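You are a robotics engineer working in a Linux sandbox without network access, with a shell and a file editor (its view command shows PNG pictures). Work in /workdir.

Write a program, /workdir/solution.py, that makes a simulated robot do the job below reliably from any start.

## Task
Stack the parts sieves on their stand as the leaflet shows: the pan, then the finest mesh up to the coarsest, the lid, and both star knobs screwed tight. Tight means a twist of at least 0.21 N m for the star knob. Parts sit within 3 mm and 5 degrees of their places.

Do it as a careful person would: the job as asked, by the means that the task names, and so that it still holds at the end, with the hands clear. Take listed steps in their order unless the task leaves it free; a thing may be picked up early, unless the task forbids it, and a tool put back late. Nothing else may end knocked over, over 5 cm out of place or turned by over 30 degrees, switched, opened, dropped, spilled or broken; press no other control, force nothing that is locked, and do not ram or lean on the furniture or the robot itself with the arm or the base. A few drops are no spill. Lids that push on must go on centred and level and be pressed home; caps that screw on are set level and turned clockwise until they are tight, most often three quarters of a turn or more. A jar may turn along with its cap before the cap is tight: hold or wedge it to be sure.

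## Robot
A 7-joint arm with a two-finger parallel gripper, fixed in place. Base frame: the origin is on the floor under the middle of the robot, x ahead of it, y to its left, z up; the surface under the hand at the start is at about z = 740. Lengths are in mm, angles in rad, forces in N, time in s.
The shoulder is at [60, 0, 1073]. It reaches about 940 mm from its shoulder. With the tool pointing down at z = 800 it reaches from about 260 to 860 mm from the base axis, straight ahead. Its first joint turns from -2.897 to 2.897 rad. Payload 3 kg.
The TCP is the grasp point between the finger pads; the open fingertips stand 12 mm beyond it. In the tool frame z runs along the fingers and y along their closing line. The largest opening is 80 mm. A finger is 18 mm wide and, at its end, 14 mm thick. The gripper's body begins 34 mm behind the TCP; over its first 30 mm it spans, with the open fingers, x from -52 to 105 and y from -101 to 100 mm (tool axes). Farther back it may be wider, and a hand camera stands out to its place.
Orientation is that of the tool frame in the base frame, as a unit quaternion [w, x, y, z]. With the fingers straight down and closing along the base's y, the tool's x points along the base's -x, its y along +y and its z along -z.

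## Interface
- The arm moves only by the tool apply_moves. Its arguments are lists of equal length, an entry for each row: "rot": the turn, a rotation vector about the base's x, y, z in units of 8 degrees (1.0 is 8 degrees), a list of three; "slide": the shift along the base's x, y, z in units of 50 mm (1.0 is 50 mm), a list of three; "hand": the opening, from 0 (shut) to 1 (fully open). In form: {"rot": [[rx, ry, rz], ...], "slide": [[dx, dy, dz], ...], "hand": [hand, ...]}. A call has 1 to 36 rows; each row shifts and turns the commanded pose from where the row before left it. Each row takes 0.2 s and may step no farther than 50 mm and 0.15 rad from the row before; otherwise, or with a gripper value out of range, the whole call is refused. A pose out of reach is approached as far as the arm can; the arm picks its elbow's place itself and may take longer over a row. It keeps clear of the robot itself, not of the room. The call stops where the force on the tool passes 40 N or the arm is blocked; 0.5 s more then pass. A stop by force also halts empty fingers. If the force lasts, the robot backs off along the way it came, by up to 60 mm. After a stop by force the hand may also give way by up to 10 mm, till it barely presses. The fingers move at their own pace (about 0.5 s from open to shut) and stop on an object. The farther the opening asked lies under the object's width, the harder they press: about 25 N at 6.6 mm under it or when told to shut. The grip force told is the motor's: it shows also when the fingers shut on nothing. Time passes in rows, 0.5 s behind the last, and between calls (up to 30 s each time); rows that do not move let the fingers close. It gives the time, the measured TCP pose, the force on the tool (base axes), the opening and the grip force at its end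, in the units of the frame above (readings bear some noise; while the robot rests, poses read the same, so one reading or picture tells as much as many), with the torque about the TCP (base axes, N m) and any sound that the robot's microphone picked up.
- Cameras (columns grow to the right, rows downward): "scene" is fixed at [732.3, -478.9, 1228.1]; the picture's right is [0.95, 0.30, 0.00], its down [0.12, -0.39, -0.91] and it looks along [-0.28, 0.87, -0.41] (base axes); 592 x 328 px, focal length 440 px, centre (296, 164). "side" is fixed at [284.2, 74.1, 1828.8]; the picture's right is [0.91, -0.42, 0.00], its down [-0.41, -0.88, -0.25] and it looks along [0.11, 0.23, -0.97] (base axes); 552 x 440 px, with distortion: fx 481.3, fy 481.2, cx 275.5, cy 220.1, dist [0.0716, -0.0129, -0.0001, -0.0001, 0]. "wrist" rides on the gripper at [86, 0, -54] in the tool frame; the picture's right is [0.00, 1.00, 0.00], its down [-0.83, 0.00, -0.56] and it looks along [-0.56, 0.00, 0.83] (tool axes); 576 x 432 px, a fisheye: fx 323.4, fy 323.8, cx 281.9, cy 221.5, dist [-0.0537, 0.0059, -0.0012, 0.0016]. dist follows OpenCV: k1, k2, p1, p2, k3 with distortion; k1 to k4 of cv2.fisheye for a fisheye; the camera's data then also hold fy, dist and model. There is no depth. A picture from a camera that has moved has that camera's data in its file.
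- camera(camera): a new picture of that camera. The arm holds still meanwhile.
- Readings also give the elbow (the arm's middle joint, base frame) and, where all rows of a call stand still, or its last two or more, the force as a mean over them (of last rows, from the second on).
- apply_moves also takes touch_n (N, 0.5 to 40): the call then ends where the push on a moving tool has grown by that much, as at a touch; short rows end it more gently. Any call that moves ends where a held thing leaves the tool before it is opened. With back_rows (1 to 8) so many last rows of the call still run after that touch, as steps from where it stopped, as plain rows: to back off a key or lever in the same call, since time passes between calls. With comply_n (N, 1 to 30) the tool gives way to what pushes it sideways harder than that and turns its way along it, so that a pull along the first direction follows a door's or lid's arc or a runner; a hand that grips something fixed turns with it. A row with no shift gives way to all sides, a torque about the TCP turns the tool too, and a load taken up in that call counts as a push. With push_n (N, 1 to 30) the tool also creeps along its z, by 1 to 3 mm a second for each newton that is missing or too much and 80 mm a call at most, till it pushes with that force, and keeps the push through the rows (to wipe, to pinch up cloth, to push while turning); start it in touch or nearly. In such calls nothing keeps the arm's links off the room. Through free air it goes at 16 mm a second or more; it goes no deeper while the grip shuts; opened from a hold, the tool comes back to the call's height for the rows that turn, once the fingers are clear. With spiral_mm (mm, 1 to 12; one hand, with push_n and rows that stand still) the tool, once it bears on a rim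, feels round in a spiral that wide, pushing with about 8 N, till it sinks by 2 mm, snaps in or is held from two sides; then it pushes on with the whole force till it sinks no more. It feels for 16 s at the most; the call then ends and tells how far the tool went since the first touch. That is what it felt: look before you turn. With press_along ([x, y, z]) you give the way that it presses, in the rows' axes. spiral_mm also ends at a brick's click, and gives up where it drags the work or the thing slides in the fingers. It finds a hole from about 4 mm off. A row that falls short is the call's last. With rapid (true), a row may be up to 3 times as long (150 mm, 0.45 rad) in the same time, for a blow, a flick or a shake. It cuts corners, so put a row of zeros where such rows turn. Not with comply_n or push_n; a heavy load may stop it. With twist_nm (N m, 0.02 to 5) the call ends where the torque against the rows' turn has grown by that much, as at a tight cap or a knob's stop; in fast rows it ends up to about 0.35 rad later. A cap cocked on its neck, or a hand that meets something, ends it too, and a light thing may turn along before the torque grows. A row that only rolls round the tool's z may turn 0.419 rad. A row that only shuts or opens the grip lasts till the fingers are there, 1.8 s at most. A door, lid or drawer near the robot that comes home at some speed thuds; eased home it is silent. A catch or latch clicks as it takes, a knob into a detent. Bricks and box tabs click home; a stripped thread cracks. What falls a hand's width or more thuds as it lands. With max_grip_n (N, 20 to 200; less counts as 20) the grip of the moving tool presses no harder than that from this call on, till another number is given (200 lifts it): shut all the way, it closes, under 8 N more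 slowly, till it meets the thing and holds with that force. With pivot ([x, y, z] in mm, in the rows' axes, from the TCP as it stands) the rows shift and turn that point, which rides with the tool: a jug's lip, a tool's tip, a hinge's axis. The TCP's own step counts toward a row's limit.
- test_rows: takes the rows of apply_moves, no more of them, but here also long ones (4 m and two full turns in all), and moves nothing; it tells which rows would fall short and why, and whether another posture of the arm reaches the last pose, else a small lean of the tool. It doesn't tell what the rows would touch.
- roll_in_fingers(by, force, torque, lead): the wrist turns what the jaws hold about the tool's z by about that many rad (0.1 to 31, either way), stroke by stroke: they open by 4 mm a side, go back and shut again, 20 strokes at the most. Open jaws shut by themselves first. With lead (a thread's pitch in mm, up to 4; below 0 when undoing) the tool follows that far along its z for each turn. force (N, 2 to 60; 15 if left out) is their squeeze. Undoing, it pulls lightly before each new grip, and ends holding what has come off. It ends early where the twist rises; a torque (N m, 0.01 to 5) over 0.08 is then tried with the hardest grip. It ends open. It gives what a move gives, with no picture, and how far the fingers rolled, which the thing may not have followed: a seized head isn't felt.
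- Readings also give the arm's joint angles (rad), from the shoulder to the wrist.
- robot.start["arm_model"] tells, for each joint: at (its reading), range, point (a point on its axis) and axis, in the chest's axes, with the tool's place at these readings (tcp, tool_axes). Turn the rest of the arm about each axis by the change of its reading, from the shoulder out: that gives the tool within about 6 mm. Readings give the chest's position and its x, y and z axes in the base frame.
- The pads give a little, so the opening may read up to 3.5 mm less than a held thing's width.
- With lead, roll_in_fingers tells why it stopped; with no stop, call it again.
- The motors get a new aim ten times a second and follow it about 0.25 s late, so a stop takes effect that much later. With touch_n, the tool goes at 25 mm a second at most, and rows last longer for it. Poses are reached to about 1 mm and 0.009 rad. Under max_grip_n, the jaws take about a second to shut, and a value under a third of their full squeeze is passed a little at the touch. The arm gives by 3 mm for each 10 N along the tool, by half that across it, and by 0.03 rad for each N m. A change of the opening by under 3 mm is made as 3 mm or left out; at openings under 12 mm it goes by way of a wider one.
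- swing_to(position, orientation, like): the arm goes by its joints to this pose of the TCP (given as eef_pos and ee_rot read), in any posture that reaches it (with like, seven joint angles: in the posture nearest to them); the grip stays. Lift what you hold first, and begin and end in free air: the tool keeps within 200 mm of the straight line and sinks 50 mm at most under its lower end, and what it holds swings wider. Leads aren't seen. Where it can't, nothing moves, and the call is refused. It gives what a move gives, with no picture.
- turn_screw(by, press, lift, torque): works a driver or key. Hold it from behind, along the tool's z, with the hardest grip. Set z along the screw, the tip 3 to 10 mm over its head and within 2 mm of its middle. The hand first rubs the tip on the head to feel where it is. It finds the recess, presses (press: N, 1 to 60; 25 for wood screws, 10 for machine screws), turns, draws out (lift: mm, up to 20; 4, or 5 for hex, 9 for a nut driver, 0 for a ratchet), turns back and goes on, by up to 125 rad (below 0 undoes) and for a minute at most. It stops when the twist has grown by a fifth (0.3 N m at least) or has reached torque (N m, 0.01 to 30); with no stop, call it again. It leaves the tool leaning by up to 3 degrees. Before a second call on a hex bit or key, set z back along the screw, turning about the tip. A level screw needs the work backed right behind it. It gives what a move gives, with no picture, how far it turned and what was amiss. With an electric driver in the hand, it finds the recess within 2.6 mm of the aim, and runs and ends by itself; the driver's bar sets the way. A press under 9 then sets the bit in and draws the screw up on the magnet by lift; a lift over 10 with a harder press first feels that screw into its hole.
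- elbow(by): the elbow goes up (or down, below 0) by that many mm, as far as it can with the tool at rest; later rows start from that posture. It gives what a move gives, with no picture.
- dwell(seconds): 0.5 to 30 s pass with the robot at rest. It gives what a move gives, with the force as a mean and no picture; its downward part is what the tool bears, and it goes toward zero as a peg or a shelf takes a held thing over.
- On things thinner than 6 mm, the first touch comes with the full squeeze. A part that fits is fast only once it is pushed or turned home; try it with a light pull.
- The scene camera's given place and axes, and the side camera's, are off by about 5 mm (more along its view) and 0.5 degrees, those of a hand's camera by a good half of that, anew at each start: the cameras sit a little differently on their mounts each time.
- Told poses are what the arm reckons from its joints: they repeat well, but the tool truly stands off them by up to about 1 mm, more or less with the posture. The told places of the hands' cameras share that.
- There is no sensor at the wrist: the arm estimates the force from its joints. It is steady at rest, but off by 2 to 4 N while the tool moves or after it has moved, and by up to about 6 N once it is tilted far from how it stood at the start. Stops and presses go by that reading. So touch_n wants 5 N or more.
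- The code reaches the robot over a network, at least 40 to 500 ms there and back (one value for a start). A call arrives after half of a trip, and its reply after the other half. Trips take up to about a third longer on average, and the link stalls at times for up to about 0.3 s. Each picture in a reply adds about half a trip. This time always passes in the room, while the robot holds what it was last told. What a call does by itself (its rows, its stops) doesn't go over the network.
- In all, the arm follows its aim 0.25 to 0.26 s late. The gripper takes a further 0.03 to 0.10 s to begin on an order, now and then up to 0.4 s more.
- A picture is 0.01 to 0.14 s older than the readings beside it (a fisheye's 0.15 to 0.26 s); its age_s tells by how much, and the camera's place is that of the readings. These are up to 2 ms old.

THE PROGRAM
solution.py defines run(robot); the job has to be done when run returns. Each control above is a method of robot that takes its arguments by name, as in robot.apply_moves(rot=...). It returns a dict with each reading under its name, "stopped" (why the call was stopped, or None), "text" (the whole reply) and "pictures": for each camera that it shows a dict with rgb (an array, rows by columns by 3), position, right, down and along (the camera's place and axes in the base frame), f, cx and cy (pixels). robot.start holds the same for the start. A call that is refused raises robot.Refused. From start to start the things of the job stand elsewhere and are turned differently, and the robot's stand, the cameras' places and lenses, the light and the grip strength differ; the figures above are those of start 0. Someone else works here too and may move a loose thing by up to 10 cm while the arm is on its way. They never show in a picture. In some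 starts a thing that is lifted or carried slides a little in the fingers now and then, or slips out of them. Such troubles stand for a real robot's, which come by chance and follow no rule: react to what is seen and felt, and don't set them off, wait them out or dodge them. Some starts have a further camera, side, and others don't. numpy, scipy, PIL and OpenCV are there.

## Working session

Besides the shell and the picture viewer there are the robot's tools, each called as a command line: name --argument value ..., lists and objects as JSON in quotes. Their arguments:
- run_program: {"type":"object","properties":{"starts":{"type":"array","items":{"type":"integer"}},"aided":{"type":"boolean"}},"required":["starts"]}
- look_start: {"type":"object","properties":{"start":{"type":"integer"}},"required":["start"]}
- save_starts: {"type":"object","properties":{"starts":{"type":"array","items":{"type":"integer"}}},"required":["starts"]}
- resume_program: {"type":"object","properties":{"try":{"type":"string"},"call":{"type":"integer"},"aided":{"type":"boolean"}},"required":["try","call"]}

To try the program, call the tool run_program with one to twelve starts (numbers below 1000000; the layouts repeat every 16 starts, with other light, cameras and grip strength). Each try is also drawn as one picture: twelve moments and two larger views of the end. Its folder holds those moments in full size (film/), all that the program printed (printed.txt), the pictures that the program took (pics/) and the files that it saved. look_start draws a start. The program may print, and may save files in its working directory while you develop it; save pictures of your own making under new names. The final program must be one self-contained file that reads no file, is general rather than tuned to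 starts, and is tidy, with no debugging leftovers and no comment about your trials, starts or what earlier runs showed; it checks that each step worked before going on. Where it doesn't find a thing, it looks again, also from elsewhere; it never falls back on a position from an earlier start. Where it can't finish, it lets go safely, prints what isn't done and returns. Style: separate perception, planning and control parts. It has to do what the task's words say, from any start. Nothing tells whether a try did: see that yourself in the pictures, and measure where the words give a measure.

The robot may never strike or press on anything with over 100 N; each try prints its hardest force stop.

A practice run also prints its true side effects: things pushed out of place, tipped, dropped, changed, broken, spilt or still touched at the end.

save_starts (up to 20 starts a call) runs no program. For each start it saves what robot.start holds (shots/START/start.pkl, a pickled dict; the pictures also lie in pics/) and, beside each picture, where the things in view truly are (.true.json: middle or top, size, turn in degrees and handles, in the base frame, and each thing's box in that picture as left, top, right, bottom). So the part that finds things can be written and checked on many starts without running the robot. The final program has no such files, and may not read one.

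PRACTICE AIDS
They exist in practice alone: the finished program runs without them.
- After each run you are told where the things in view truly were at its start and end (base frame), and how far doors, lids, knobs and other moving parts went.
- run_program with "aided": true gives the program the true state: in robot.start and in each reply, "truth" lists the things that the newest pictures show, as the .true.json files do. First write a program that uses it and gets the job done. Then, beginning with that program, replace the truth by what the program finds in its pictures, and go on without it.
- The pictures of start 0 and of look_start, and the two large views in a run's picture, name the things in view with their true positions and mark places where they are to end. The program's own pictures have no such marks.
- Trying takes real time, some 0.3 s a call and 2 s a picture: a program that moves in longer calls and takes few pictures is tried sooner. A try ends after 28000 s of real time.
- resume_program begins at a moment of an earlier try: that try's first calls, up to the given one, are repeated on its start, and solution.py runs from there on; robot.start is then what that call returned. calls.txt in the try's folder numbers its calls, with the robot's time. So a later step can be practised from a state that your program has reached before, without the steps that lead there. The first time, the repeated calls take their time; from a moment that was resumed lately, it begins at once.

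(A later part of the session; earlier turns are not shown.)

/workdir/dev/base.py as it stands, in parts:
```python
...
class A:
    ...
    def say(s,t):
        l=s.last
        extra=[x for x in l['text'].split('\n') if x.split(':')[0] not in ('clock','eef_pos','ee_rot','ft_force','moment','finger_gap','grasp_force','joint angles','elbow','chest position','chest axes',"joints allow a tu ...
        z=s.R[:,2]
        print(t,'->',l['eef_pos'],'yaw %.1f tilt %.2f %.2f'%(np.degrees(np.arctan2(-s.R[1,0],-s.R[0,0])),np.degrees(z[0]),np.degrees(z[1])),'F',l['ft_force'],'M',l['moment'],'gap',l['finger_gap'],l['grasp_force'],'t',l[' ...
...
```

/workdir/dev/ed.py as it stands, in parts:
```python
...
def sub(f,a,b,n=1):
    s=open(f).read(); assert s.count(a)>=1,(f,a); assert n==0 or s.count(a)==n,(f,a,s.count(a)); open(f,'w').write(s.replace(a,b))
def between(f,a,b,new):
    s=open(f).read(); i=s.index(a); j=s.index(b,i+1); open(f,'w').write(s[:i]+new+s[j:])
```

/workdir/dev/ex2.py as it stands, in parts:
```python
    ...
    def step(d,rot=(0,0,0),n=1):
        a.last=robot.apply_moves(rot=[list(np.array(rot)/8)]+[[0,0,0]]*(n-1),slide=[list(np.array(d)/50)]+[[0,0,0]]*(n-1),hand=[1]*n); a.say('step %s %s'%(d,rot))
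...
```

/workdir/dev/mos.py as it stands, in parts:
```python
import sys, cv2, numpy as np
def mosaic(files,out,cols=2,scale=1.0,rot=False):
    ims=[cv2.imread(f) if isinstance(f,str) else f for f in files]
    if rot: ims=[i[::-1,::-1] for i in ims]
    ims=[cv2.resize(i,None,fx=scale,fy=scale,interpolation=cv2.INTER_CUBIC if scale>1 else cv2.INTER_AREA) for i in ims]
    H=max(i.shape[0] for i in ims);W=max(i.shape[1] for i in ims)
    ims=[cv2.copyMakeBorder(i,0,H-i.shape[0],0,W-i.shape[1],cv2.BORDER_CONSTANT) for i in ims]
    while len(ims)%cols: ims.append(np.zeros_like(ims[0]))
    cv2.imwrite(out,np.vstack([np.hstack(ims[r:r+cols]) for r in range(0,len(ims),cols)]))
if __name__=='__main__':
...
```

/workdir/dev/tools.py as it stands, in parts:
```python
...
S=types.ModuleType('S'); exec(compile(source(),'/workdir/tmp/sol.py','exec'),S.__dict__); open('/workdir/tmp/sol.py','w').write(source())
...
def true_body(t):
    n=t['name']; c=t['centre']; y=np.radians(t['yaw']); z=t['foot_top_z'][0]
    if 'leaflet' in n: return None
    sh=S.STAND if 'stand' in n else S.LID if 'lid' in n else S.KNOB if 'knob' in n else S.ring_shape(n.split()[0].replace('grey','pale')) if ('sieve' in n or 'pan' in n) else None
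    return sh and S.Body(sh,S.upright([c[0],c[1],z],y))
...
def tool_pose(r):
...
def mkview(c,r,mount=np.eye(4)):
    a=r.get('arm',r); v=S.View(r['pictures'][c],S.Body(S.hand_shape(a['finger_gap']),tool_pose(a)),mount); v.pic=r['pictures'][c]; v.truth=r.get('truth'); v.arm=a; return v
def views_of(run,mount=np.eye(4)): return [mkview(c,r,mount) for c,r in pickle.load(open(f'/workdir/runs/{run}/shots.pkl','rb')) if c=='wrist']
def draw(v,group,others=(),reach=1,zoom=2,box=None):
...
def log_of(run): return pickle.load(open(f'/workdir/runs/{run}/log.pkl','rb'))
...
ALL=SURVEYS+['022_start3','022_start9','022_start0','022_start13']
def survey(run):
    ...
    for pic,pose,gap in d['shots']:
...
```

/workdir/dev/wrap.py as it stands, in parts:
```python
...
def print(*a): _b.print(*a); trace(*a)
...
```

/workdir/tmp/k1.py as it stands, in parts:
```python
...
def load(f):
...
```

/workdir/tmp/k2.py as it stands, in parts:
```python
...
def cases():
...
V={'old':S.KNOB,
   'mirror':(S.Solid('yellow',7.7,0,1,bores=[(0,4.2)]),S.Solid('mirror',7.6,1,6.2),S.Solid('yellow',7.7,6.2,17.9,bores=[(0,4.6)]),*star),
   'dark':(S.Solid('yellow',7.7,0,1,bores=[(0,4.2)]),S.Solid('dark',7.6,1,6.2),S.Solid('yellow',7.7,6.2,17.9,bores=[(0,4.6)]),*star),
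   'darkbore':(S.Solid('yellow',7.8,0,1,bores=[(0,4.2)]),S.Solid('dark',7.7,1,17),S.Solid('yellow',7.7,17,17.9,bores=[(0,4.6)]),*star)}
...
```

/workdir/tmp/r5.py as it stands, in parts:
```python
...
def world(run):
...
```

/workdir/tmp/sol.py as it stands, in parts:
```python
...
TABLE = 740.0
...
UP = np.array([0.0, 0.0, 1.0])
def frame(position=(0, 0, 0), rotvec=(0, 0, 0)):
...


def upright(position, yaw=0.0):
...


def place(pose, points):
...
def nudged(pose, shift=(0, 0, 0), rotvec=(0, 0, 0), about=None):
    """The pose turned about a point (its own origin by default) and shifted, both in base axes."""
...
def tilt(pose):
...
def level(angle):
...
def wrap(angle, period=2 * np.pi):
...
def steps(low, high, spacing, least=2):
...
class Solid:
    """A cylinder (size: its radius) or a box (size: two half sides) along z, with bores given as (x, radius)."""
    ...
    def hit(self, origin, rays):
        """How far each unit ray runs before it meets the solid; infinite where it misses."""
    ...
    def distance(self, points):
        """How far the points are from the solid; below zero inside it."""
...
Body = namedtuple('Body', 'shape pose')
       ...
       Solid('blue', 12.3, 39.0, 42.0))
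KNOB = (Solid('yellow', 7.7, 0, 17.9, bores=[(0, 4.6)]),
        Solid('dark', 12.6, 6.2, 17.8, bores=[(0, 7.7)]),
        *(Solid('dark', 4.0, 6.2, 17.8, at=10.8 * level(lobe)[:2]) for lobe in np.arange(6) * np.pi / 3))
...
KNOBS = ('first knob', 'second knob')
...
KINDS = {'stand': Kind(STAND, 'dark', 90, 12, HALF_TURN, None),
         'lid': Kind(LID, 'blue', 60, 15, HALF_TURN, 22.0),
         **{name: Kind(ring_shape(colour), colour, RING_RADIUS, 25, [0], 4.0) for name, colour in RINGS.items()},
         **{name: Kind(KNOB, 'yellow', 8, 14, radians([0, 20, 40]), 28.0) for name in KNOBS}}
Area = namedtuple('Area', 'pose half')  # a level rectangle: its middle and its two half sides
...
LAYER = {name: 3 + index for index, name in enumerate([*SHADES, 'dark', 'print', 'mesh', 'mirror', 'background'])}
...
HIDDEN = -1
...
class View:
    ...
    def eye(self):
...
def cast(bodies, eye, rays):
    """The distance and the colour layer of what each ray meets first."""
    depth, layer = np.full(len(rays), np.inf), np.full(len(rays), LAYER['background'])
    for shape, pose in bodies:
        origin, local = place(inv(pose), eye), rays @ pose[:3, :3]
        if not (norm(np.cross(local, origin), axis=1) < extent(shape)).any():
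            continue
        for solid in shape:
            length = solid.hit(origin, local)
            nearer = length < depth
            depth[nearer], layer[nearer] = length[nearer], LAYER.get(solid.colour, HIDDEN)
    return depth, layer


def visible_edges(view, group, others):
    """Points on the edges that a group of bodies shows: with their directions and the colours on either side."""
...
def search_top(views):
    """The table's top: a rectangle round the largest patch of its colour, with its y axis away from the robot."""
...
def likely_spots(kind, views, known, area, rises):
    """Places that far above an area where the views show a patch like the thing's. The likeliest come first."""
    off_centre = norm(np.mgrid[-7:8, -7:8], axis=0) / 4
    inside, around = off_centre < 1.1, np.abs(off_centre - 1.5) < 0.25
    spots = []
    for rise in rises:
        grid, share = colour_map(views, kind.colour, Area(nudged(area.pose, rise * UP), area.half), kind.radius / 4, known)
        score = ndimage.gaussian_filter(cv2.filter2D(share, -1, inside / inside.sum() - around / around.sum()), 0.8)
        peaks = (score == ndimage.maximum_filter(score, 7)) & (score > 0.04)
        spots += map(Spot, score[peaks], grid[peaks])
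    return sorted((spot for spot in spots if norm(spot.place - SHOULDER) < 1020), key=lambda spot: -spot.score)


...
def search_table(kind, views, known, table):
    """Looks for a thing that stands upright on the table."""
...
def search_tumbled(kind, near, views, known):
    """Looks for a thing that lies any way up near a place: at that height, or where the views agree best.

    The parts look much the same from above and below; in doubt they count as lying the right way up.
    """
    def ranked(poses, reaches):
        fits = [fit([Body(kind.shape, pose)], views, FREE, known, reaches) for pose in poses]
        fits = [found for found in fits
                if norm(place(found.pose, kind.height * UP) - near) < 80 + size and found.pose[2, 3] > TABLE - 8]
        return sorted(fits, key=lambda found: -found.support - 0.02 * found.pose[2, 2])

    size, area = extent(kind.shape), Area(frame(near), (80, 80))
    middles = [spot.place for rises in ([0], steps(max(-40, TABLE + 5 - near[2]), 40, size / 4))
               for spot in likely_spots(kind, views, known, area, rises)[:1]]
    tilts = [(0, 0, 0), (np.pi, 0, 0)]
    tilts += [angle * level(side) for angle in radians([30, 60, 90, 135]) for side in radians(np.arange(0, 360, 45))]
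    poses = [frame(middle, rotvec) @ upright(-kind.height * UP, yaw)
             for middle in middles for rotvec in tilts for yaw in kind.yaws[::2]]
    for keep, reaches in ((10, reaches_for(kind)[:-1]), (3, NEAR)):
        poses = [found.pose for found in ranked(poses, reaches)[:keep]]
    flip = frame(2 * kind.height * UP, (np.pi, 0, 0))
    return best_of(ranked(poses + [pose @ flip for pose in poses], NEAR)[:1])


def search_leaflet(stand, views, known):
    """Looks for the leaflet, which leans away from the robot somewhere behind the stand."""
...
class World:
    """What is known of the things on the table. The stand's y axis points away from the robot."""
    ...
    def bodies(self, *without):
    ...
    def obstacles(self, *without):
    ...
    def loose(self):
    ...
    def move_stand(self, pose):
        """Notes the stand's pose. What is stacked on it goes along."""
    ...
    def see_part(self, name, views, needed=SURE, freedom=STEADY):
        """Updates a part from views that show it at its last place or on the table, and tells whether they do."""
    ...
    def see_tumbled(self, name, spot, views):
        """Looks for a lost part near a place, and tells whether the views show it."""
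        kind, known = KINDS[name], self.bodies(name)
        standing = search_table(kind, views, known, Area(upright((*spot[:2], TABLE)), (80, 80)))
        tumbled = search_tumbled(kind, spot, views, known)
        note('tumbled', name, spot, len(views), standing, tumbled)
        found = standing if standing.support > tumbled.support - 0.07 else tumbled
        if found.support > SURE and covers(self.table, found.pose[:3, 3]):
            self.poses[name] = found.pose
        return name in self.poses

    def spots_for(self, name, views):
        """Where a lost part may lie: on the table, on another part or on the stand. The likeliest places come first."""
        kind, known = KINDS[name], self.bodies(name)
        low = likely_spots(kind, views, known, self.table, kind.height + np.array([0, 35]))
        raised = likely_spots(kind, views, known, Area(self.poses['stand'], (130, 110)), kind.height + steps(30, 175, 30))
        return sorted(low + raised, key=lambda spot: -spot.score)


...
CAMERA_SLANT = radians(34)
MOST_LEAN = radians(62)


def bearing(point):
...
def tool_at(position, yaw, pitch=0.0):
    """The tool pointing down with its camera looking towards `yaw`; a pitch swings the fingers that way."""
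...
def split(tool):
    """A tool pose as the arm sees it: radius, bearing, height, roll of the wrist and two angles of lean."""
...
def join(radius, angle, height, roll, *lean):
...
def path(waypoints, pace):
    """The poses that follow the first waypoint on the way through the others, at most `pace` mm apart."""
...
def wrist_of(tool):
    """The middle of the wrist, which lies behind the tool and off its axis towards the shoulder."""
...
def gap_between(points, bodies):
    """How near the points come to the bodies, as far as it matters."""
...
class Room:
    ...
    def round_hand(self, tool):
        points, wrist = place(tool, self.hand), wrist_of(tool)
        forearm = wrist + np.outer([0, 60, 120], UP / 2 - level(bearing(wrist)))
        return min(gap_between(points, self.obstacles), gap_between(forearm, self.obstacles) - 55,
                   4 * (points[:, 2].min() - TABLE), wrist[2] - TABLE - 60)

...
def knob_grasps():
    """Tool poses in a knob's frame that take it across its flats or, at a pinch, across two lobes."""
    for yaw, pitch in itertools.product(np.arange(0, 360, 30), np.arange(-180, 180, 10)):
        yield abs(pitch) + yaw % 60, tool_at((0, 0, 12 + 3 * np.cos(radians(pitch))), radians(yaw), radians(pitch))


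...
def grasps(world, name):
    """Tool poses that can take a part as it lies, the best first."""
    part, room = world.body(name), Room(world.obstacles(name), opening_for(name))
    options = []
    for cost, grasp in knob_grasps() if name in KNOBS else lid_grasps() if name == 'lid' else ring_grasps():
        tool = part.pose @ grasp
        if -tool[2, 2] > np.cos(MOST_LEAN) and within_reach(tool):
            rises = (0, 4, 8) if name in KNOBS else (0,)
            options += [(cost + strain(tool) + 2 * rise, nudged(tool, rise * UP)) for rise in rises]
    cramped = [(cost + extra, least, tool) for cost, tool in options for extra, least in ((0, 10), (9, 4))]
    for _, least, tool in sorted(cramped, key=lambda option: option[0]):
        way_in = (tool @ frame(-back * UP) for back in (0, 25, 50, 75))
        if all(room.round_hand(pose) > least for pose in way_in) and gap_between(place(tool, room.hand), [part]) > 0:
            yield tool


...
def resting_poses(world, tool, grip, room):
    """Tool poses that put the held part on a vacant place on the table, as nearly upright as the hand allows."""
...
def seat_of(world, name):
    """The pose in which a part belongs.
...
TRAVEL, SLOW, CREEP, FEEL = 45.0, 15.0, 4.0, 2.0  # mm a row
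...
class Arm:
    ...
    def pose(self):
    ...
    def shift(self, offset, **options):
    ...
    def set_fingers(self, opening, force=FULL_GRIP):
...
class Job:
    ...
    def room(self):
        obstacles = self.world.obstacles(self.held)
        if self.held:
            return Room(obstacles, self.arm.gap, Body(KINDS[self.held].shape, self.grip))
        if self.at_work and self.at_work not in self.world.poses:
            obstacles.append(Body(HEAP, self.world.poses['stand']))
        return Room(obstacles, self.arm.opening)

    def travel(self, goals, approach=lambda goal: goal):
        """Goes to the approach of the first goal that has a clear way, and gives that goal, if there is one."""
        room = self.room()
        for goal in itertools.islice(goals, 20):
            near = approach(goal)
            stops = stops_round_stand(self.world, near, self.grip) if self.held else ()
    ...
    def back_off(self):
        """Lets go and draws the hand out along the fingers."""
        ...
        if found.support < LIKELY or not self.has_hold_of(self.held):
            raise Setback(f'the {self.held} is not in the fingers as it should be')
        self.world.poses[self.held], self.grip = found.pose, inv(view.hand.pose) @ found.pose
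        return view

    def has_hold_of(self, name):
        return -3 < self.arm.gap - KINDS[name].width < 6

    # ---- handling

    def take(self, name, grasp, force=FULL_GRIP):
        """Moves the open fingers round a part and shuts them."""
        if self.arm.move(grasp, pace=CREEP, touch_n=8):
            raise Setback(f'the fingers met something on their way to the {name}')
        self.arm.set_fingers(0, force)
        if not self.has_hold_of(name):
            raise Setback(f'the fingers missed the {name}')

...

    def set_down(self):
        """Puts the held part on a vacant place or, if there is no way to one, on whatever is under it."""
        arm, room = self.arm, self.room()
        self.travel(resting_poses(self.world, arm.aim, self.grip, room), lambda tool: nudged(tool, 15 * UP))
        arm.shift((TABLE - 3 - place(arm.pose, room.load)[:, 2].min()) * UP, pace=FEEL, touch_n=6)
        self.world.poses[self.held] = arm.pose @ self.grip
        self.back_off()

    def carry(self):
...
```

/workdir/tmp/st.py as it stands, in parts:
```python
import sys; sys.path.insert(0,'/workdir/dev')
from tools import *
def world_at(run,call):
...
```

```bash
cd /workdir; cp -r src tmp/src_v4; cat dev/ed.py; ls tmp/*.py | tr '\n' ' '; cat > tmp/e30.py <<'E'
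import sys; sys.path.insert(0,'/workdir/dev')
from ed import *
sub(A,"""KNOB = (Solid('yellow', 7.7, 0, 17.9, bores=[(0, 4.6)]),
""","""KNOB = (Solid('yellow', 7.7, 0, 1.0, bores=[(0, 4.2)]),
        Solid('dark', 7.6, 1.0, 6.2),
        Solid('yellow', 7.7, 6.2, 17.9, bores=[(0, 4.6)]),
""")
sub(B,"flip = frame(2 * kind.height * UP, (np.pi, 0, 0))","flip = frame(max(solid.high for solid in kind.shape) * UP, (np.pi, 0, 0))")
sub(B,"tumbled.support - 0.07","tumbled.support - 0.05")
between(B,"        low = likely_spots(","key=lambda spot: -spot.score)\n","") if 0 else None
sub(B,"""        low = likely_spots(kind, views, known, self.table, kind.height + np.array([0, 35]))
        raised = likely_spots(kind, views, known, Area(self.poses['stand'], (130, 110)), kind.height + steps(30, 175, 30))
        return sorted(low + raised, key=lambda spot: -spot.score)
""","""        places = [(self.table, 0), (Area(self.poses['stand'], (130, 110)), steps(30, 175, 30))]
        places += [(Area(self.poses[other], (130, 130)), 35) for other in self.loose() if other in self.poses.keys() - KNOBS]
        spots = [spot for area, rises in places for spot in likely_spots(kind, views, known, area, np.r_[rises] + kind.height)]
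        return sorted(spots, key=lambda spot: -spot.score)
""")
sub(C,"""        forearm = wrist + np.outer([0, 60, 120], UP / 2 - level(bearing(wrist)))
""","""        ahead = level(bearing(wrist))
        forearm = wrist + FOREARM @ [UP / 2 - ahead, np.cross(ahead, tool[:3, 2])]
""")
sub(C,"MOST_LEAN = radians(62)\n","""MOST_LEAN = radians(62)
FOREARM = np.array([(0, 0), (60, 0), (120, 0), (0, 70), (60, 70)])  # balls that cover it: back from the wrist, to its left
""")
sub(C,"""    for yaw, pitch in itertools.product(np.arange(0, 360, 30), np.arange(-180, 180, 10)):
        yield abs(pitch) + yaw % 60, tool_at(""","""    for yaw, pitch in itertools.product(np.arange(0, 360, 15), np.arange(-180, 180, 10)):
        yield abs(pitch) + 2 * abs(wrap(yaw, 60)), tool_at(""")
sub(C,"take it across its flats or, at a pinch, across two lobes.","take it by its star, best across its flats.")
sub(C,"rises = (0, 4, 8) if","rises = (0, 4, 8, 11) if")
sub(J,'''        """Puts the held part on a vacant place or, if there is no way to one, on whatever is under it."""
        arm, room = self.arm, self.room()
        self.travel(resting_poses(self.world, arm.aim, self.grip, room), lambda tool: nudged(tool, 15 * UP))
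        arm.shift((TABLE - 3 - place(arm.pose, room.load)[:, 2].min()) * UP, pace=FEEL, touch_n=6)
        self.world.poses[self.held] = arm.pose @ self.grip
        self.back_off()
''','''        """Lowers the held part until it rests on whatever is under it."""
        if self.still_holding():
            lowest = place(self.arm.pose, self.room().load)[:, 2].min()
            self.arm.shift((TABLE - 3 - lowest) * UP, pace=FEEL, touch_n=6)
''')
sub(J,'''    def set_down(self):
''','''    def bring_aside(self):
        """Brings the held part over a vacant place, if there is a way to one."""
        if self.still_holding():
            self.travel(resting_poses(self.world, self.arm.aim, self.grip, self.room()), lambda tool: nudged(tool, 40 * UP))

    def set_down(self):
''')
sub(J,'''    # ---- handling
''','''    def still_holding(self):
        """Shuts the fingers anew, as a stop may have halted them, and tells whether the part is between them."""
        if self.held:
            self.arm.set_fingers(0)
        return self.held and self.has_hold_of(self.held)

    # ---- handling
''')
sub(J,'''        try:
            if self.held:
                self.arm.set_fingers(0)
            if self.held and self.has_hold_of(self.held):
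                self.set_down()
            else:
                self.back_off()
        except Setback as setback:
            print(f'While letting go: {setback}.')
            self.held = None
''','''        for step in (self.bring_aside, self.set_down, self.back_off):
            try:
                step()
            except Setback as setback:
                print(f'While letting go: {setback}.')
''')
E
python3 tmp/e30.py; diff -rq src tmp/src_v4
```

```text
A='src/a_geometry.py'; B='src/b_perception.py'; C='src/c_planning.py'; D='src/d_control.py'; J='src/e_job.py'
def sub(f,a,b,n=1):
    s=open(f).read(); assert s.count(a)>=1,(f,a); assert n==0 or s.count(a)==n,(f,a,s.count(a)); open(f,'w').write(s.replace(a,b))
def between(f,a,b,new):
    s=open(f).read(); i=s.index(a); j=s.index(b,i+1); open(f,'w').write(s[:i]+new+s[j:])
tmp/cache.py tmp/cache2.py tmp/k1.py tmp/k2.py tmp/kn_collect.py tmp/mkstate.py tmp/moved.py tmp/r3.py tmp/r3b.py tmp/r5.py tmp/r5b.py tmp/r8.py tmp/slips.py tmp/sol.py tmp/st.py tmp/t1.py tmp/t2.py tmp/t3.py tmp/t4.py tmp/t5.py tmp/t6.py tmp/t7.py tmp/tw.py Files src/a_geometry.py and tmp/src_v4/a_geometry.py differ
Files src/b_perception.py and tmp/src_v4/b_perception.py differ
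Files src/c_planning.py and tmp/src_v4/c_planning.py differ
Files src/e_job.py and tmp/src_v4/e_job.py differ
```

```bash
cd /workdir; cat tmp/t2.py; cat > tmp/k3.py <<'E'
import sys; sys.path.insert(0,'/workdir/tmp')
from k2 import *
seen=set(); half=int(sys.argv[1]); n=0
for run,c,vs,t,known in cases():
    key=(run,tuple(np.round(np.array(t['centre'])/5)))
    if c['kind']!='tumbled' or key in seen: continue
    seen.add(key); n+=1
    if n%2!=half: continue
    kind=S.KINDS['first knob']; spot=c['spot']
    a=S.search_table(kind,vs,known,S.Area(S.upright((*spot[:2],740)),(80,80))); b=S.search_tumbled(kind,spot,vs,known)
    f=a if a.support>b.support-0.05 else b
    err=np.linalg.norm(S.place(f.pose,(0,0,8.95))-t['centre']); tl=np.degrees(S.tilt(f.pose))
    print(run[:11],t['tilt'],'%.2f %.2f err %.1f tilt %.0f'%(a.support,b.support,err,tl),'BAD' if err>3.5 or abs(tl-t['tilt'])>15 else '',flush=True)
E
(python3 tmp/k3.py 0 > tmp/k3a.txt & python3 tmp/k3.py 1 > tmp/k3b.txt; wait); cat tmp/k3a.txt tmp/k3b.txt | sort -k2,2n | awk '$2>0 || /BAD/ || $3<0.7'; cat tmp/k3?.txt | wc -l
```

```text
import sys,time; sys.path.insert(0,'/workdir/dev')
from tools import *
key={'stand':'stand','pan':'pan','fine sieve':'fine','medium sieve':'medium','coarse sieve':'coarse','lid':'lid','first knob':'knob','second knob':'knob'}
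for run in ALL[int(sys.argv[1])::2]:
    vs,stand,T=survey(run); t0=time.time()
    ov=vs[1:4]
    f0=S.search_table(S.KINDS['stand'],vs[:1],[],S.search_top(vs[:1]))
    w=S.World(); w.table=S.search_top(ov); w.move_stand(stand)
    out='%s first %.2f/%d d%.0f'%(run,f0.support,f0.count,np.linalg.norm((f0.pose-stand)[:3,3]) if f0.count else -1)
    w.poses['leaflet']=S.search_leaflet(w.poses['stand'],ov,w.bodies()).pose
    for n in S.PARTS:
        k=S.KINDS[n]
        if n=='first knob':
            sp=S.likely_spots(k,ov,w.bodies(),w.table,[k.height])[:4]
            out+=' | spots '+' '.join('%.2f%s'%(s.score,'*' if min(np.linalg.norm(s.place[:2]-t['centre'][:2]) for t in T if 'knob' in t['name'])<12 else '') for s in sp)
        f=S.search_table(k,ov,w.bodies(),w.table)
        if f.pose is None: out+='\n   MISSING '+n; continue
        w.poses[n]=f.pose
        e=min([(f.pose[:2,3]-t['centre'][:2],S.wrap(np.degrees(S.heading(f.pose[:3,0]))-t['yaw'],60 if 'knob' in n else 180)) for t in T if key[n] in t['name']],key=lambda e:np.linalg.norm(e[0]))
        out+=(' | ')+'%s %.2f/%d %.1f%s'%(key[n][:4],f.support,f.count,np.linalg.norm(e[0]),' y%.0f'%e[1] if len(k.yaws)>1 else '')
    f3=S.search_table(k,ov,w.bodies(),w.table); out+=' | none %.2f/%d'%f3[1:]
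    print(out,'%.0fs'%(time.time()-t0),flush=True)
024_start2 0 0.00 0.83 err 0.5 tilt 2 
027_start0 0 0.00 0.84 err 0.2 tilt 1 
027_start13 0 0.00 0.83 err 0.6 tilt 2 
029_start1 0 0.43 0.82 err 1.0 tilt 5 
029_start2 0 0.43 0.79 err 0.6 tilt 1 
027_start1 43 0.31 0.82 err 0.6 tilt 41 
029_start3 43 0.38 0.88 err 1.2 tilt 43 
027_start14 90 0.19 0.48 err 3.0 tilt 118 BAD
027_start14 90 0.22 0.58 err 1.0 tilt 90 
027_start14 90 0.26 0.61 err 1.9 tilt 68 BAD
029_start3 90 0.26 0.52 err 0.8 tilt 91 
027_start14 180 0.65 0.81 err 0.7 tilt 179 
029_start11 180 0.59 0.70 err 0.5 tilt 179 
029_start11 180 0.67 0.79 err 1.3 tilt 179 
029_start3 180 0.61 0.79 err 1.5 tilt 178 
029_start3 180 0.65 0.76 err 1.3 tilt 178 
029_start3 180 0.65 0.83 err 1.2 tilt 179 
029_start3 180 0.67 0.79 err 0.9 tilt 179 
029_start3 180 0.71 0.87 err 1.4 tilt 179 
029_start3 180 0.79 0.86 err 0.9 tilt 179 
39
```

```bash
cd /workdir; cat > tmp/k4.py <<'E'
import sys; sys.path.insert(0,'/workdir/tmp')
from k2 import *
V['old']=(S.Solid('yellow',7.7,0,17.9,bores=[(0,4.6)]),*star); del V['darkbore']
ims=[]; seen=set()
for run,c,vs,t,known in cases():
    if c['kind']!='tumbled' or t['tilt'] not in (43,90): continue
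    key=(run,tuple(np.round(np.array(t['centre'])/5)))
    if key in seen: continue
    seen.add(key); row=[]
    for n,sh in V.items():
        f=S.search_tumbled(S.KINDS['first knob']._replace(shape=sh),c['spot'],vs,known)
        row.append('%s %.2f/%d e%.1f t%.0f'%(n,f.support,f.count,np.linalg.norm(S.place(f.pose,(0,0,8.95))-t['centre']),np.degrees(S.tilt(f.pose))))
        if n=='old': g=f
    print(run,t['tilt'],*row,flush=True)
    ims.append(np.vstack([draw(v,[S.Body(S.KNOB,g.pose)],known,zoom=3,box=130) for v in vs]))
cv2.imwrite('tmp/k4.png',np.hstack(ims))
E
python3 tmp/k4.py
```

```text
027_start1 43 old 0.88/157 e0.6 t41 mirror 0.87/148 e0.7 t41 dark 0.82/158 e0.6 t41
027_start14 90 old 0.75/165 e0.9 t90 mirror 0.72/143 e0.9 t90 dark 0.61/169 e1.9 t68
027_start14 90 old 0.65/135 e2.2 t101 mirror 0.56/121 e1.4 t87 dark 0.48/129 e3.0 t118
027_start14 90 old 0.72/158 e1.0 t89 mirror 0.70/141 e1.2 t90 dark 0.58/184 e1.0 t90
029_start3 90 old 0.65/210 e0.9 t92 mirror 0.63/189 e0.9 t91 dark 0.52/227 e0.8 t91
029_start3 43 old 0.89/175 e1.1 t43 mirror 0.90/171 e1.2 t43 dark 0.88/179 e1.2 t43
```

View /workdir/tmp/k4.png

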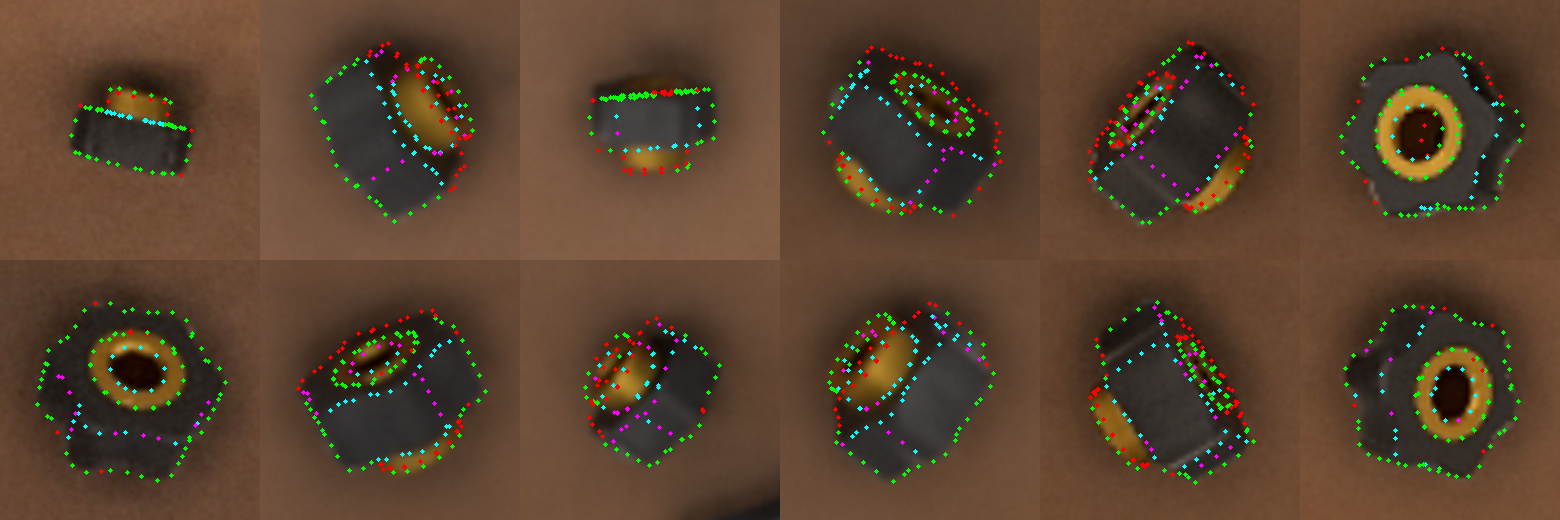

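```bash
cd /workdir; cat > tmp/e31.py <<'E'
import sys; sys.path.insert(0,'/workdir/dev')
from ed import *
sub(A,"""KNOB = (Solid('yellow', 7.7, 0, 1.0, bores=[(0, 4.2)]),
        Solid('dark', 7.6, 1.0, 6.2),
        Solid('yellow', 7.7, 6.2, 17.9, bores=[(0, 4.6)]),
""","""KNOB = (Solid('brass', 7.7, 0, 17.9, bores=[(0, 4.4)]),
""")
sub(B,"""LAYER.get(solid.colour, HIDDEN)
""","""LAYER.get(solid.colour, HIDDEN)
            if solid.colour == 'brass':  # it is bright only where it faces the light above
                facing_up = solid.distance(origin + local[nearer] * length[nearer, None] + 0.1 * pose[2, :3]) > 0.05
                layer[nearer] = np.where(facing_up, LAYER['yellow'], LAYER['dark'])
""")
E
python3 tmp/e31.py; (python3 tmp/k3.py 0 > tmp/k3a.txt & python3 tmp/k3.py 1 > tmp/k3b.txt; wait); cat tmp/k3a.txt tmp/k3b.txt | sort -k2,2n | awk '$2>0 || /BAD/ || $3<0.7'; cat tmp/k3?.txt | awk '$2==0{printf "%s ",$3}'
```

```text
024_start2 0 0.00 0.77 err 0.3 tilt 2 
027_start0 0 0.00 0.85 err 0.2 tilt 1 
027_start13 0 0.00 0.81 err 0.6 tilt 2 
029_start1 0 0.40 0.84 err 1.2 tilt 7 
029_start2 0 0.42 0.80 err 0.6 tilt 0 
027_start1 43 0.30 0.86 err 0.5 tilt 41 
029_start3 43 0.45 0.89 err 1.1 tilt 43 
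027_start14 90 0.17 0.60 err 2.3 tilt 102 
027_start14 90 0.23 0.60 err 5.0 tilt 112 BAD
027_start14 90 0.27 0.62 err 4.6 tilt 112 BAD
029_start3 90 0.26 0.57 err 1.4 tilt 94 
027_start14 180 0.67 0.76 err 0.6 tilt 178 
029_start11 180 0.64 0.67 err 0.4 tilt 0 BAD
029_start11 180 0.72 0.72 err 1.2 tilt 0 BAD
029_start3 180 0.66 0.78 err 1.6 tilt 178 
029_start3 180 0.68 0.71 err 0.9 tilt 0 BAD
029_start3 180 0.68 0.79 err 1.2 tilt 178 
029_start3 180 0.71 0.77 err 0.9 tilt 179 
029_start3 180 0.74 0.82 err 1.3 tilt 178 
029_start3 180 0.79 0.80 err 0.7 tilt 0 BAD
0.00 0.86 0.85 0.00 0.00 0.87 0.86 0.86 0.79 0.85 0.84 0.80 0.88 0.85 0.84 0.82 0.88 0.80 0.86 0.40 0.90 0.42 0.85 0.83 
```

```bash
cd /workdir; cat > tmp/e32.py <<'E'
import sys; sys.path.insert(0,'/workdir/dev')
from ed import *
sub(A,"""KNOB = (Solid('brass', 7.7, 0, 17.9, bores=[(0, 4.4)]),
""","""KNOB = (Solid('yellow', 7.7, 0, 1.0, bores=[(0, 4.2)]),
        Solid('brass', 7.7, 1.0, 6.2),
        Solid('yellow', 7.7, 6.2, 17.9, bores=[(0, 4.6)]),
""")
between(B,"            if solid.colour == 'brass':","    return depth, layer","")
sub(B,"""        for solid in shape:
            length = solid.hit(origin, local)
""","""        brass = LAYER['dark' if abs(pose[2, 2]) > 0.85 else 'yellow']  # a brass wall is bright only if it faces up
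        for solid in shape:
            length = solid.hit(origin, local)
""")
sub(B,"LAYER.get(solid.colour, HIDDEN)","brass if solid.colour == 'brass' else LAYER.get(solid.colour, HIDDEN)")
E
python3 tmp/e32.py; (python3 tmp/k3.py 0 > tmp/k3a.txt & python3 tmp/k3.py 1 > tmp/k3b.txt; wait); cat tmp/k3a.txt tmp/k3b.txt | sort -k2,2n | awk '$2>0 || /BAD/ || $3<0.7'; cat tmp/k3?.txt | awk '$2==0{printf "%s ",$3}'
```

```text
024_start2 0 0.00 0.83 err 0.5 tilt 2 
027_start0 0 0.00 0.84 err 0.2 tilt 1 
027_start13 0 0.00 0.83 err 0.6 tilt 2 
029_start1 0 0.43 0.82 err 1.0 tilt 5 
029_start2 0 0.43 0.79 err 0.6 tilt 1 
027_start1 43 0.31 0.89 err 0.6 tilt 41 
029_start3 43 0.38 0.90 err 1.2 tilt 43 
027_start14 90 0.19 0.63 err 2.4 tilt 101 
027_start14 90 0.22 0.75 err 1.1 tilt 90 
027_start14 90 0.26 0.75 err 0.9 tilt 90 
029_start3 90 0.26 0.68 err 0.8 tilt 92 
027_start14 180 0.65 0.82 err 0.7 tilt 179 
029_start11 180 0.59 0.71 err 0.5 tilt 180 
029_start11 180 0.67 0.79 err 1.3 tilt 179 
029_start3 180 0.61 0.80 err 1.7 tilt 179 
029_start3 180 0.65 0.76 err 1.3 tilt 178 
029_start3 180 0.65 0.82 err 1.3 tilt 179 
029_start3 180 0.67 0.79 err 1.0 tilt 179 
029_start3 180 0.71 0.87 err 1.3 tilt 179 
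029_start3 180 0.79 0.87 err 0.9 tilt 179 
0.00 0.83 0.85 0.00 0.00 0.87 0.82 0.83 0.77 0.81 0.81 0.79 0.86 0.83 0.87 0.84 0.87 0.81 0.85 0.43 0.85 0.43 0.83 0.79 
```

```bash
cd /workdir; (python3 tmp/t2.py 0 > tmp/t2a.txt & python3 tmp/t2.py 1 > tmp/t2b.txt; wait); cat tmp/t2a.txt tmp/t2b.txt | sed -E 's/first.*\| spots/spots/' | cut -c1-150
cat > tmp/p1.py <<'E'
import sys,time,os,types; sys.path.insert(0,'/workdir/dev')
from tools import *
O=types.ModuleType('O'); exec(''.join(open(f).read() for f in sorted(glob.glob('/workdir/tmp/src_v4/[a-z]_*.py'))),O.__dict__); O.note=S.note
def worlds():
    if not os.path.exists('tmp/worlds.pkl'):
        out={}
        for run in ALL[:17]:
            vs,stand,T=survey(run); ov=vs[1:4]; w=S.World(); w.table=S.search_top(ov); w.move_stand(stand)
            w.poses['leaflet']=S.search_leaflet(w.poses['stand'],ov,w.bodies()).pose
            for n in S.PARTS: w.see_part(n,ov,S.LIKELY)
            out[run]=(w.poses,tuple(w.table))
        pickle.dump(out,open('tmp/worlds.pkl','wb'))
    for run,(p,t) in pickle.load(open('tmp/worlds.pkl','rb')).items():
        w=S.World(); w.poses=p; w.table=S.Area(*t); yield run,w
if __name__=='__main__':
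  for run,w in worlds():
    row=[]
    for n in S.PARTS:
        a=next(S.grasps(w,n),None); b=next(O.grasps(w,n),None)
        if a is None or not np.allclose(a,b): row.append((n,None if a is None else np.degrees(S.split(a)[3:]).round().tolist(),np.degrees(S.split(b)[3:]).round().tolist()))
        w.poses[n]=S.seat_of(w,n); w.stacked.append(n)
    print(run,row,flush=True)
E
python3 tmp/p1.py
```

```text
017_start0 spots 0.33* 0.33* 0.09 0.06 | knob 0.73/196 1.0 y-1 | knob 0.60/163 1.1 y-2 | none 0.28/153 6s
017_start4 spots 0.32* 0.27* | knob 0.73/197 2.0 y-6 | knob 0.70/195 2.9 y1 | none 0.00/0 4s
017_start6 spots 0.36* 0.34* | knob 0.64/212 0.9 y3 | knob 0.56/201 1.1 y-2 | none 0.00/0 4s
018_start1 spots 0.37* 0.33* 0.04 0.04 | knob 0.71/191 0.3 y3 | knob 0.65/194 1.0 y-2 | none 0.23/76 6s
018_start9 spots 0.28* 0.20* 0.06 | knob 0.79/202 0.4 y4 | knob 0.51/147 0.6 y1 | none 0.17/115 4s
018_start11 spots 0.35* 0.35* | knob 0.62/197 0.6 y5 | knob 0.57/169 0.3 y2 | none 0.00/0 4s
018_start13 spots 0.39* 0.31* 0.05 0.04 | knob 0.66/197 1.1 y-2 | knob 0.56/202 2.3 y2 | none 0.00/146 5s
018_start15 spots 0.37* 0.34* | knob 0.66/140 0.3 y-2 | knob 0.60/135 0.6 y1 | none 0.00/0 4s
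022_start9 spots 0.29* 0.20* | knob 0.82/203 0.6 y4 | knob 0.57/142 0.2 y-1 | none 0.00/0 4s
022_start13 spots 0.41* 0.31* 0.10 0.05 | knob 0.67/196 0.5 y-2 | knob 0.56/202 0.8 y-5 | none 0.27/102 4s
017_start2 spots 0.39* 0.36* | knob 0.70/201 0.9 y-3 | knob 0.69/201 0.5 y0 | none 0.00/0 5s
017_start5 spots 0.35* 0.33* 0.06 | knob 0.74/202 1.5 y-2 | knob 0.68/203 2.4 y2 | none 0.15/80 4s
017_start7 spots 0.40* 0.35* | knob 0.66/141 2.3 y-2 | knob 0.66/198 1.4 y8 | none 0.00/0 4s
018_start8 spots 0.36* 0.32* 0.08 0.07 | knob 0.73/202 1.2 y0 | knob 0.64/207 1.5 y-3 | none 0.14/133 5s
018_start10 spots 0.34* 0.29* 0.05 0.05 | knob 0.78/198 0.1 y2 | knob 0.57/198 1.0 y-3 | none 0.00/71 5s
018_start12 spots 0.32* 0.26* | knob 0.73/145 1.6 y-2 | knob 0.66/197 0.8 y1 | none 0.00/0 4s
018_start14 spots 0.42* 0.31* | knob 0.55/173 0.5 y2 | knob 0.54/202 0.8 y3 | none 0.00/0 4s
022_start3 spots 0.22* 0.20* 0.04 | knob 0.69/191 1.7 y-1 | knob 0.57/186 1.4 y0 | none 0.00/147 5s
022_start0 spots 0.37* 0.34* 0.04 0.04 | knob 0.71/190 0.7 y1 | knob 0.59/170 0.5 y1 | none 0.16/138 5s
017_start0 []
017_start2 []
017_start4 [('first knob', [110.0, 9.0, 3.0], [-10.0, 0.0, -0.0]), ('second knob', [74.0, 0.0, -0.0], [74.0, 0.0, -0.0])]
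017_start5 [('second knob', [54.0, 8.0, -6.0], [54.0, 0.0, -0.0])]
017_start6 [('second knob', [41.0, 0.0, -0.0], [41.0, 0.0, -0.0])]
017_start7 []
018_start1 [('first knob', [125.0, 8.0, 6.0], [185.0, -1.0, 10.0])]
018_start8 [('first knob', [-18.0, 3.0, 9.0], [-18.0, 3.0, 9.0]), ('second knob', [34.0, 0.0, -0.0], [34.0, 0.0, -0.0])]
018_start9 [('second knob', [66.0, 27.0, -12.0], [66.0, 9.0, -4.0])]
018_start10 [('first knob', [172.0, 1.0, 10.0], [-38.0, 18.0, 24.0])]
018_start11 []
018_start12 [('second knob', [27.0, 0.0, -0.0], [27.0, 0.0, -0.0])]
018_start13 []
018_start14 [('first knob', [132.0, 7.0, 7.0], [132.0, 0.0, -0.0]), ('second knob', [66.0, 0.0, -0.0], [66.0, 0.0, -0.0])]
018_start15 []
022_start3 []
022_start9 [('second knob', [63.0, 27.0, -14.0], [63.0, 9.0, -5.0])]
```

```bash
cd /workdir; cat > tmp/p2.py <<'E'
import sys; sys.path.insert(0,'/workdir/tmp')
from p1 import *
from st import world_at
def fa(w,t,n):
    wr=S.wrist_of(t); ah=S.level(S.bearing(wr)); P=wr+S.FOREARM@[S.UP/2-ah,np.cross(ah,t[:3,2])]
    top=max((w.poses[k][:3,3] for k in w.stacked),key=lambda p:p[2])
    return [round(S.gap_between(p[None],w.obstacles(n))) for p in P],'knob rel wrist (ahead,left,up)',((top+18*S.UP-wr)@np.c_[ah,np.cross(S.UP,ah),S.UP]).round()
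w,m=world_at('029_start12',343); L=log_of('029_start12'); t=tool_pose(L[341][2]); print('blocked',fa(w,t,'x'),L[341][2].get('joint angles'),L[341][2].get('elbow')); del L
for run,w in worlds():
    for n in S.PARTS:
        if n in S.KNOBS:
            a=next(S.grasps(w,n),None); b=next(O.grasps(w,n),None)
            if not np.allclose(a,b): print(run,n,'z old %.0f new %.0f'%(b[2,3],a[2,3]),*fa(w,b,n))
        w.poses[n]=S.seat_of(w,n); w.stacked.append(n)
E
python3 tmp/p2.py
```

```text
blocked ([76, 100, 100, 50, 80], 'knob rel wrist (ahead,left,up)', array([-31.,  74., -49.])) [-0.639, 0.979, 0.344, 1.421, -0.393, 0.791, -0.555] [322.2, -160.0, 1185.1]
017_start4 first knob z old 755 new 759 [59, 92, 100, 51, 74] knob rel wrist (ahead,left,up) [ -1. 133. -62.]
017_start4 second knob z old 755 new 759 [90, 92, 100, 50, 66] knob rel wrist (ahead,left,up) [-64.  82. -36.]
017_start5 second knob z old 755 new 759 [100, 100, 100, 49, 85] knob rel wrist (ahead,left,up) [  3. 132. -36.]
017_start6 second knob z old 759 new 755 [66, 70, 100, 74, 72] knob rel wrist (ahead,left,up) [-90.  31. -40.]
018_start1 first knob z old 763 new 766 [60, 88, 100, 57, 87] knob rel wrist (ahead,left,up) [-56.  45. -82.]
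018_start8 first knob z old 759 new 755 [71, 100, 100, 64, 87] knob rel wrist (ahead,left,up) [-45. 130. -78.]
018_start8 second knob z old 755 new 763 [100, 100, 100, 55, 66] knob rel wrist (ahead,left,up) [-35. 129. -36.]
018_start9 second knob z old 759 new 766 [75, 87, 100, 43, 73] knob rel wrist (ahead,left,up) [-36.  82. -31.]
018_start10 first knob z old 759 new 766 [83, 81, 100, 100, 100] knob rel wrist (ahead,left,up) [-118.   32.  -75.]
018_start12 second knob z old 755 new 759 [68, 66, 100, 49, 66] knob rel wrist (ahead,left,up) [-61.  54. -36.]
018_start14 first knob z old 755 new 759 [62, 100, 100, 54, 92] knob rel wrist (ahead,left,up) [ 29. 147. -62.]
018_start14 second knob z old 755 new 759 [74, 66, 100, 62, 66] knob rel wrist (ahead,left,up) [-74.  79. -36.]
022_start9 second knob z old 759 new 766 [74, 87, 100, 42, 72] knob rel wrist (ahead,left,up) [-34.  82. -30.]
```

```bash
cd /workdir; cat > tmp/p3.py <<'E'
import sys,re; sys.path.insert(0,'/workdir/dev')
from tools import *
def link5(am,q,chest):
    T=np.eye(4); pts=[]; axes=[]
    J=am['joints'] if 'joints' in am else am
    for j,a in zip(J,q):
        pts.append(S.place(T,j['point'])); axes.append(T[:3,:3]@j['axis'])
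        T=T@S.nudged(np.eye(4),rotvec=np.array(j['axis'])*(a-j['at']),about=j['point'])
    z,y=axes[4],axes[5]; 
    s=np.linalg.lstsq(np.c_[z,-y],pts[5]-pts[4],rcond=None)[0]; o=pts[4]+s[0]*z+chest
    P=np.eye(4); P[:3,:3]=np.c_[np.cross(y,z),y,z]; P[:3,3]=o; return P
for run in sys.argv[1:]:
    L=log_of(run); am=L[0][2]['arm_model']; chest=np.array(L[0][2]['chest position']); T=[]
    for i,(n,kw,r) in enumerate(L):
        if n=='camera':
            for t in r['truth']:
                if t['centre'][2]>890: T=[x for x in T if np.linalg.norm(np.subtract(x['centre'],t['centre']))>12]+[t]
        if 'eef_pos' in r and kw.get('touch_n')==8 and r['eef_pos'][2]<775 and r['finger_gap']>40 and any('lid' in t['name'] for t in T) and i>100:
            P=link5(am,r['joint angles'],chest)
            print(run,i,'blocked' if r['stopped'] else '','q5 %.2f'%r['joint angles'][4],'wrist err',(P[:3,3]-S.wrist_of(tool_pose(r))).round(),'y',P[:3,1].round(1),[(t['name'][:4],S.place(np.linalg.inv(P),[*t['centre'][:2],t['foot_top_z'][1]]).round().tolist()) for t in T])
    del L
E
python3 tmp/p3.py 029_start12 $(ls runs | grep -E "^024_start(4|5|8|9|12|14)$") 2>&1 | cut -c1-220
```

```text
Traceback (most recent call last):
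  File "/workdir/tmp/p3.py", line 19, in <module>
    P=link5(am,r['joint angles'],chest)
  File "/workdir/tmp/p3.py", line 7, in link5
    pts.append(S.place(T,j['point'])); axes.append(T[:3,:3]@j['axis'])
                         ~^^^^^^^^^
TypeError: string indices must be integers, not 'str'
```

```bash
cd /workdir; python3 -c "
import pickle; s=pickle.load(open('shots/0/start.pkl','rb')); am=s['arm_model']; print({k:(list(v.keys()) if isinstance(v,dict) else type(v)) for k,v in am.items()}); print(str(am)[:900])"
```

```text
{'at': <class 'list'>, 'range': <class 'list'>, 'point': <class 'list'>, 'axis': <class 'list'>, 'slides': <class 'list'>, 'tcp': <class 'list'>, 'tool_axes': <class 'list'>}
{'at': [0.96848, -0.10036, 0.00401, 2.43875, 0.00052, 0.80372, 0.97215], 'range': [[-2.86234, 2.86234], [-1.72788, 1.72788], [-2.86234, 2.86234], [0.10472, 3.03687], [-2.86234, 2.86234], [-0.57596, 3.12414], [-3.64774, 2.07694]], 'point': [[60.0, 0.0, 0.0], [60.0, 0.0, 0.0], [42.1, -26.1, 314.4], [88.3, 41.7, 322.7], [276.3, 317.3, 115.4], [276.3, 317.3, 115.4], [325.9, 390.0, 8.4]], 'axis': [[0.0, 0.0, 1.0], [-0.824, 0.5666, 0.0], [-0.0568, -0.0826, 0.995], [-0.8262, 0.5634, -0.0004], [0.4056, 0.5944, -0.6944], [-0.826, 0.5637, 0.0], [-0.0002, -0.0004, -1.0]], 'slides': [False, False, False, False, False, False, False], 'tcp': [325.9, 389.9, -91.6], 'tool_axes': [[-1.0, 0.0001, 0.0002], [0.0001, 1.0, -0.0004], [-0.0002, -0.0004, -1.0]]}
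```

```bash
cd /workdir; sed -i "s/    J=am\['joints'\] if 'joints' in am else am/    J=[dict(at=a,point=np.array(p),axis=np.array(x)) for a,p,x in zip(am['at'],am['point'],am['axis'])]/" tmp/p3.py; python3 tmp/p3.py 029_start12 $(ls runs | grep -E "^024_start(4|5|8|9|12|14)$") 2>&1 | cut -c1-220
```

```text
029_start12 265  q5 0.04 wrist err [ 2.  1. -0.] y [ 0.5  0.9 -0. ] [('blue', [46.0, 229.0, -49.0]), ('blue', [74.0, 229.0, -13.0])]
029_start12 294  q5 -0.20 wrist err [-4. -9.  0.] y [ 0.4  0.9 -0. ] [('blue', [18.0, 232.0, -26.0]), ('blue', [46.0, 233.0, 10.0])]
029_start12 312  q5 -0.22 wrist err [ -3. -10.  -0.] y [ 0.2  1.  -0. ] [('blue', [41.0, 142.0, -61.0]), ('star', [46.0, 67.0, -32.0]), ('blue', [75.0, 143.0, -31.0]), ('star', [63.0, 68.0, -19.0])]
029_start12 341 blocked q5 -0.39 wrist err [ -5. -18.   0.] y [0.2 1.  0. ] [('blue', [23.0, 172.0, -16.0]), ('star', [30.0, 95.0, 10.0]), ('blue', [55.0, 172.0, 16.0]), ('star', [45.0, 96.0, 24.0])]
029_start12 363 blocked q5 -0.48 wrist err [ -5. -21.  -1.] y [ 0.1  1.  -0. ] [('blue', [15.0, 174.0, -11.0]), ('star', [26.0, 97.0, 12.0]), ('blue', [48.0, 176.0, 20.0]), ('star', [42.0, 98.0, 26.0])]
029_start12 385 blocked q5 -0.53 wrist err [ -6. -24.  -1.] y [ 0.1  1.  -0. ] [('blue', [13.0, 178.0, -8.0]), ('star', [25.0, 101.0, 13.0]), ('blue', [46.0, 179.0, 22.0]), ('star', [41.0, 102.0, 27.0])]
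029_start12 407 blocked q5 -0.55 wrist err [ -6. -26.  -0.] y [ 0.1  1.  -0. ] [('blue', [13.0, 181.0, -8.0]), ('star', [25.0, 104.0, 13.0]), ('blue', [46.0, 181.0, 23.0]), ('star', [41.0, 105.0, 27.0])]
024_start12 114  q5 0.21 wrist err [ 6.  9. -0.] y [ 0.6  0.8 -0. ] [('blue', [62.0, 211.0, -62.0]), ('blue', [89.0, 212.0, -28.0])]
024_start12 132  q5 0.03 wrist err [1. 1. 0.] y [ 0.3  0.9 -0. ] [('blue', [52.0, 123.0, -71.0]), ('star', [52.0, 51.0, -36.0]), ('blue', [85.0, 123.0, -42.0]), ('star', [67.0, 51.0, -23.0])]
024_start4 195  q5 0.22 wrist err [-5. 11. -0.] y [-0.3  0.9  0. ] [('blue', [13.0, 119.0, -17.0]), ('blue', [37.0, 121.0, 22.0])]
024_start4 213  q5 -0.12 wrist err [ 2. -5.  0.] y [-0.5  0.9 -0. ] [('blue', [52.0, 164.0, -59.0]), ('star', [51.0, 90.0, -26.0]), ('blue', [81.0, 166.0, -24.0]), ('star', [65.0, 91.0, -11.0])]
024_start5 114  q5 0.12 wrist err [-1.  8.  0.] y [-0.2  1.  -0. ] [('blue', [-94.0, 214.0, 18.0]), ('blue', [-84.0, 214.0, 60.0])]
024_start5 132  q5 0.09 wrist err [-1.  5. -0.] y [-0.2  1.  -0. ] [('blue', [37.0, 192.0, -30.0]), ('star', [14.0, 125.0, 11.0]), ('blue', [59.0, 193.0, 8.0]), ('star', [25.0, 127.0, 29.0])]
024_start8 115  q5 -0.36 wrist err [ 17. -12.  -2.] y [-0.9  0.5  0.1] [('blue', [26.0, 157.0, 15.0]), ('blue', [48.0, 154.0, 53.0])]
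024_start8 144  q5 -0.32 wrist err [ 16. -11.  -1.] y [-0.9  0.5  0.1] [('blue', [24.0, 153.0, 10.0]), ('blue', [45.0, 151.0, 48.0])]
024_start8 173  q5 -0.40 wrist err [  8. -24.  -0.] y [-0.4  0.9 -0. ] [('blue', [37.0, 459.0, -22.0]), ('blue', [53.0, 461.0, 19.0])]
024_start8 191  q5 -0.75 wrist err [ 36. -25.   0.] y [-0.9  0.4 -0. ] [('blue', [-65.0, 242.0, 31.0]), ('star', [-27.0, 172.0, 34.0]), ('blue', [-43.0, 243.0, 69.0]), ('star', [-16.0, 172.0, 52.0])]
```

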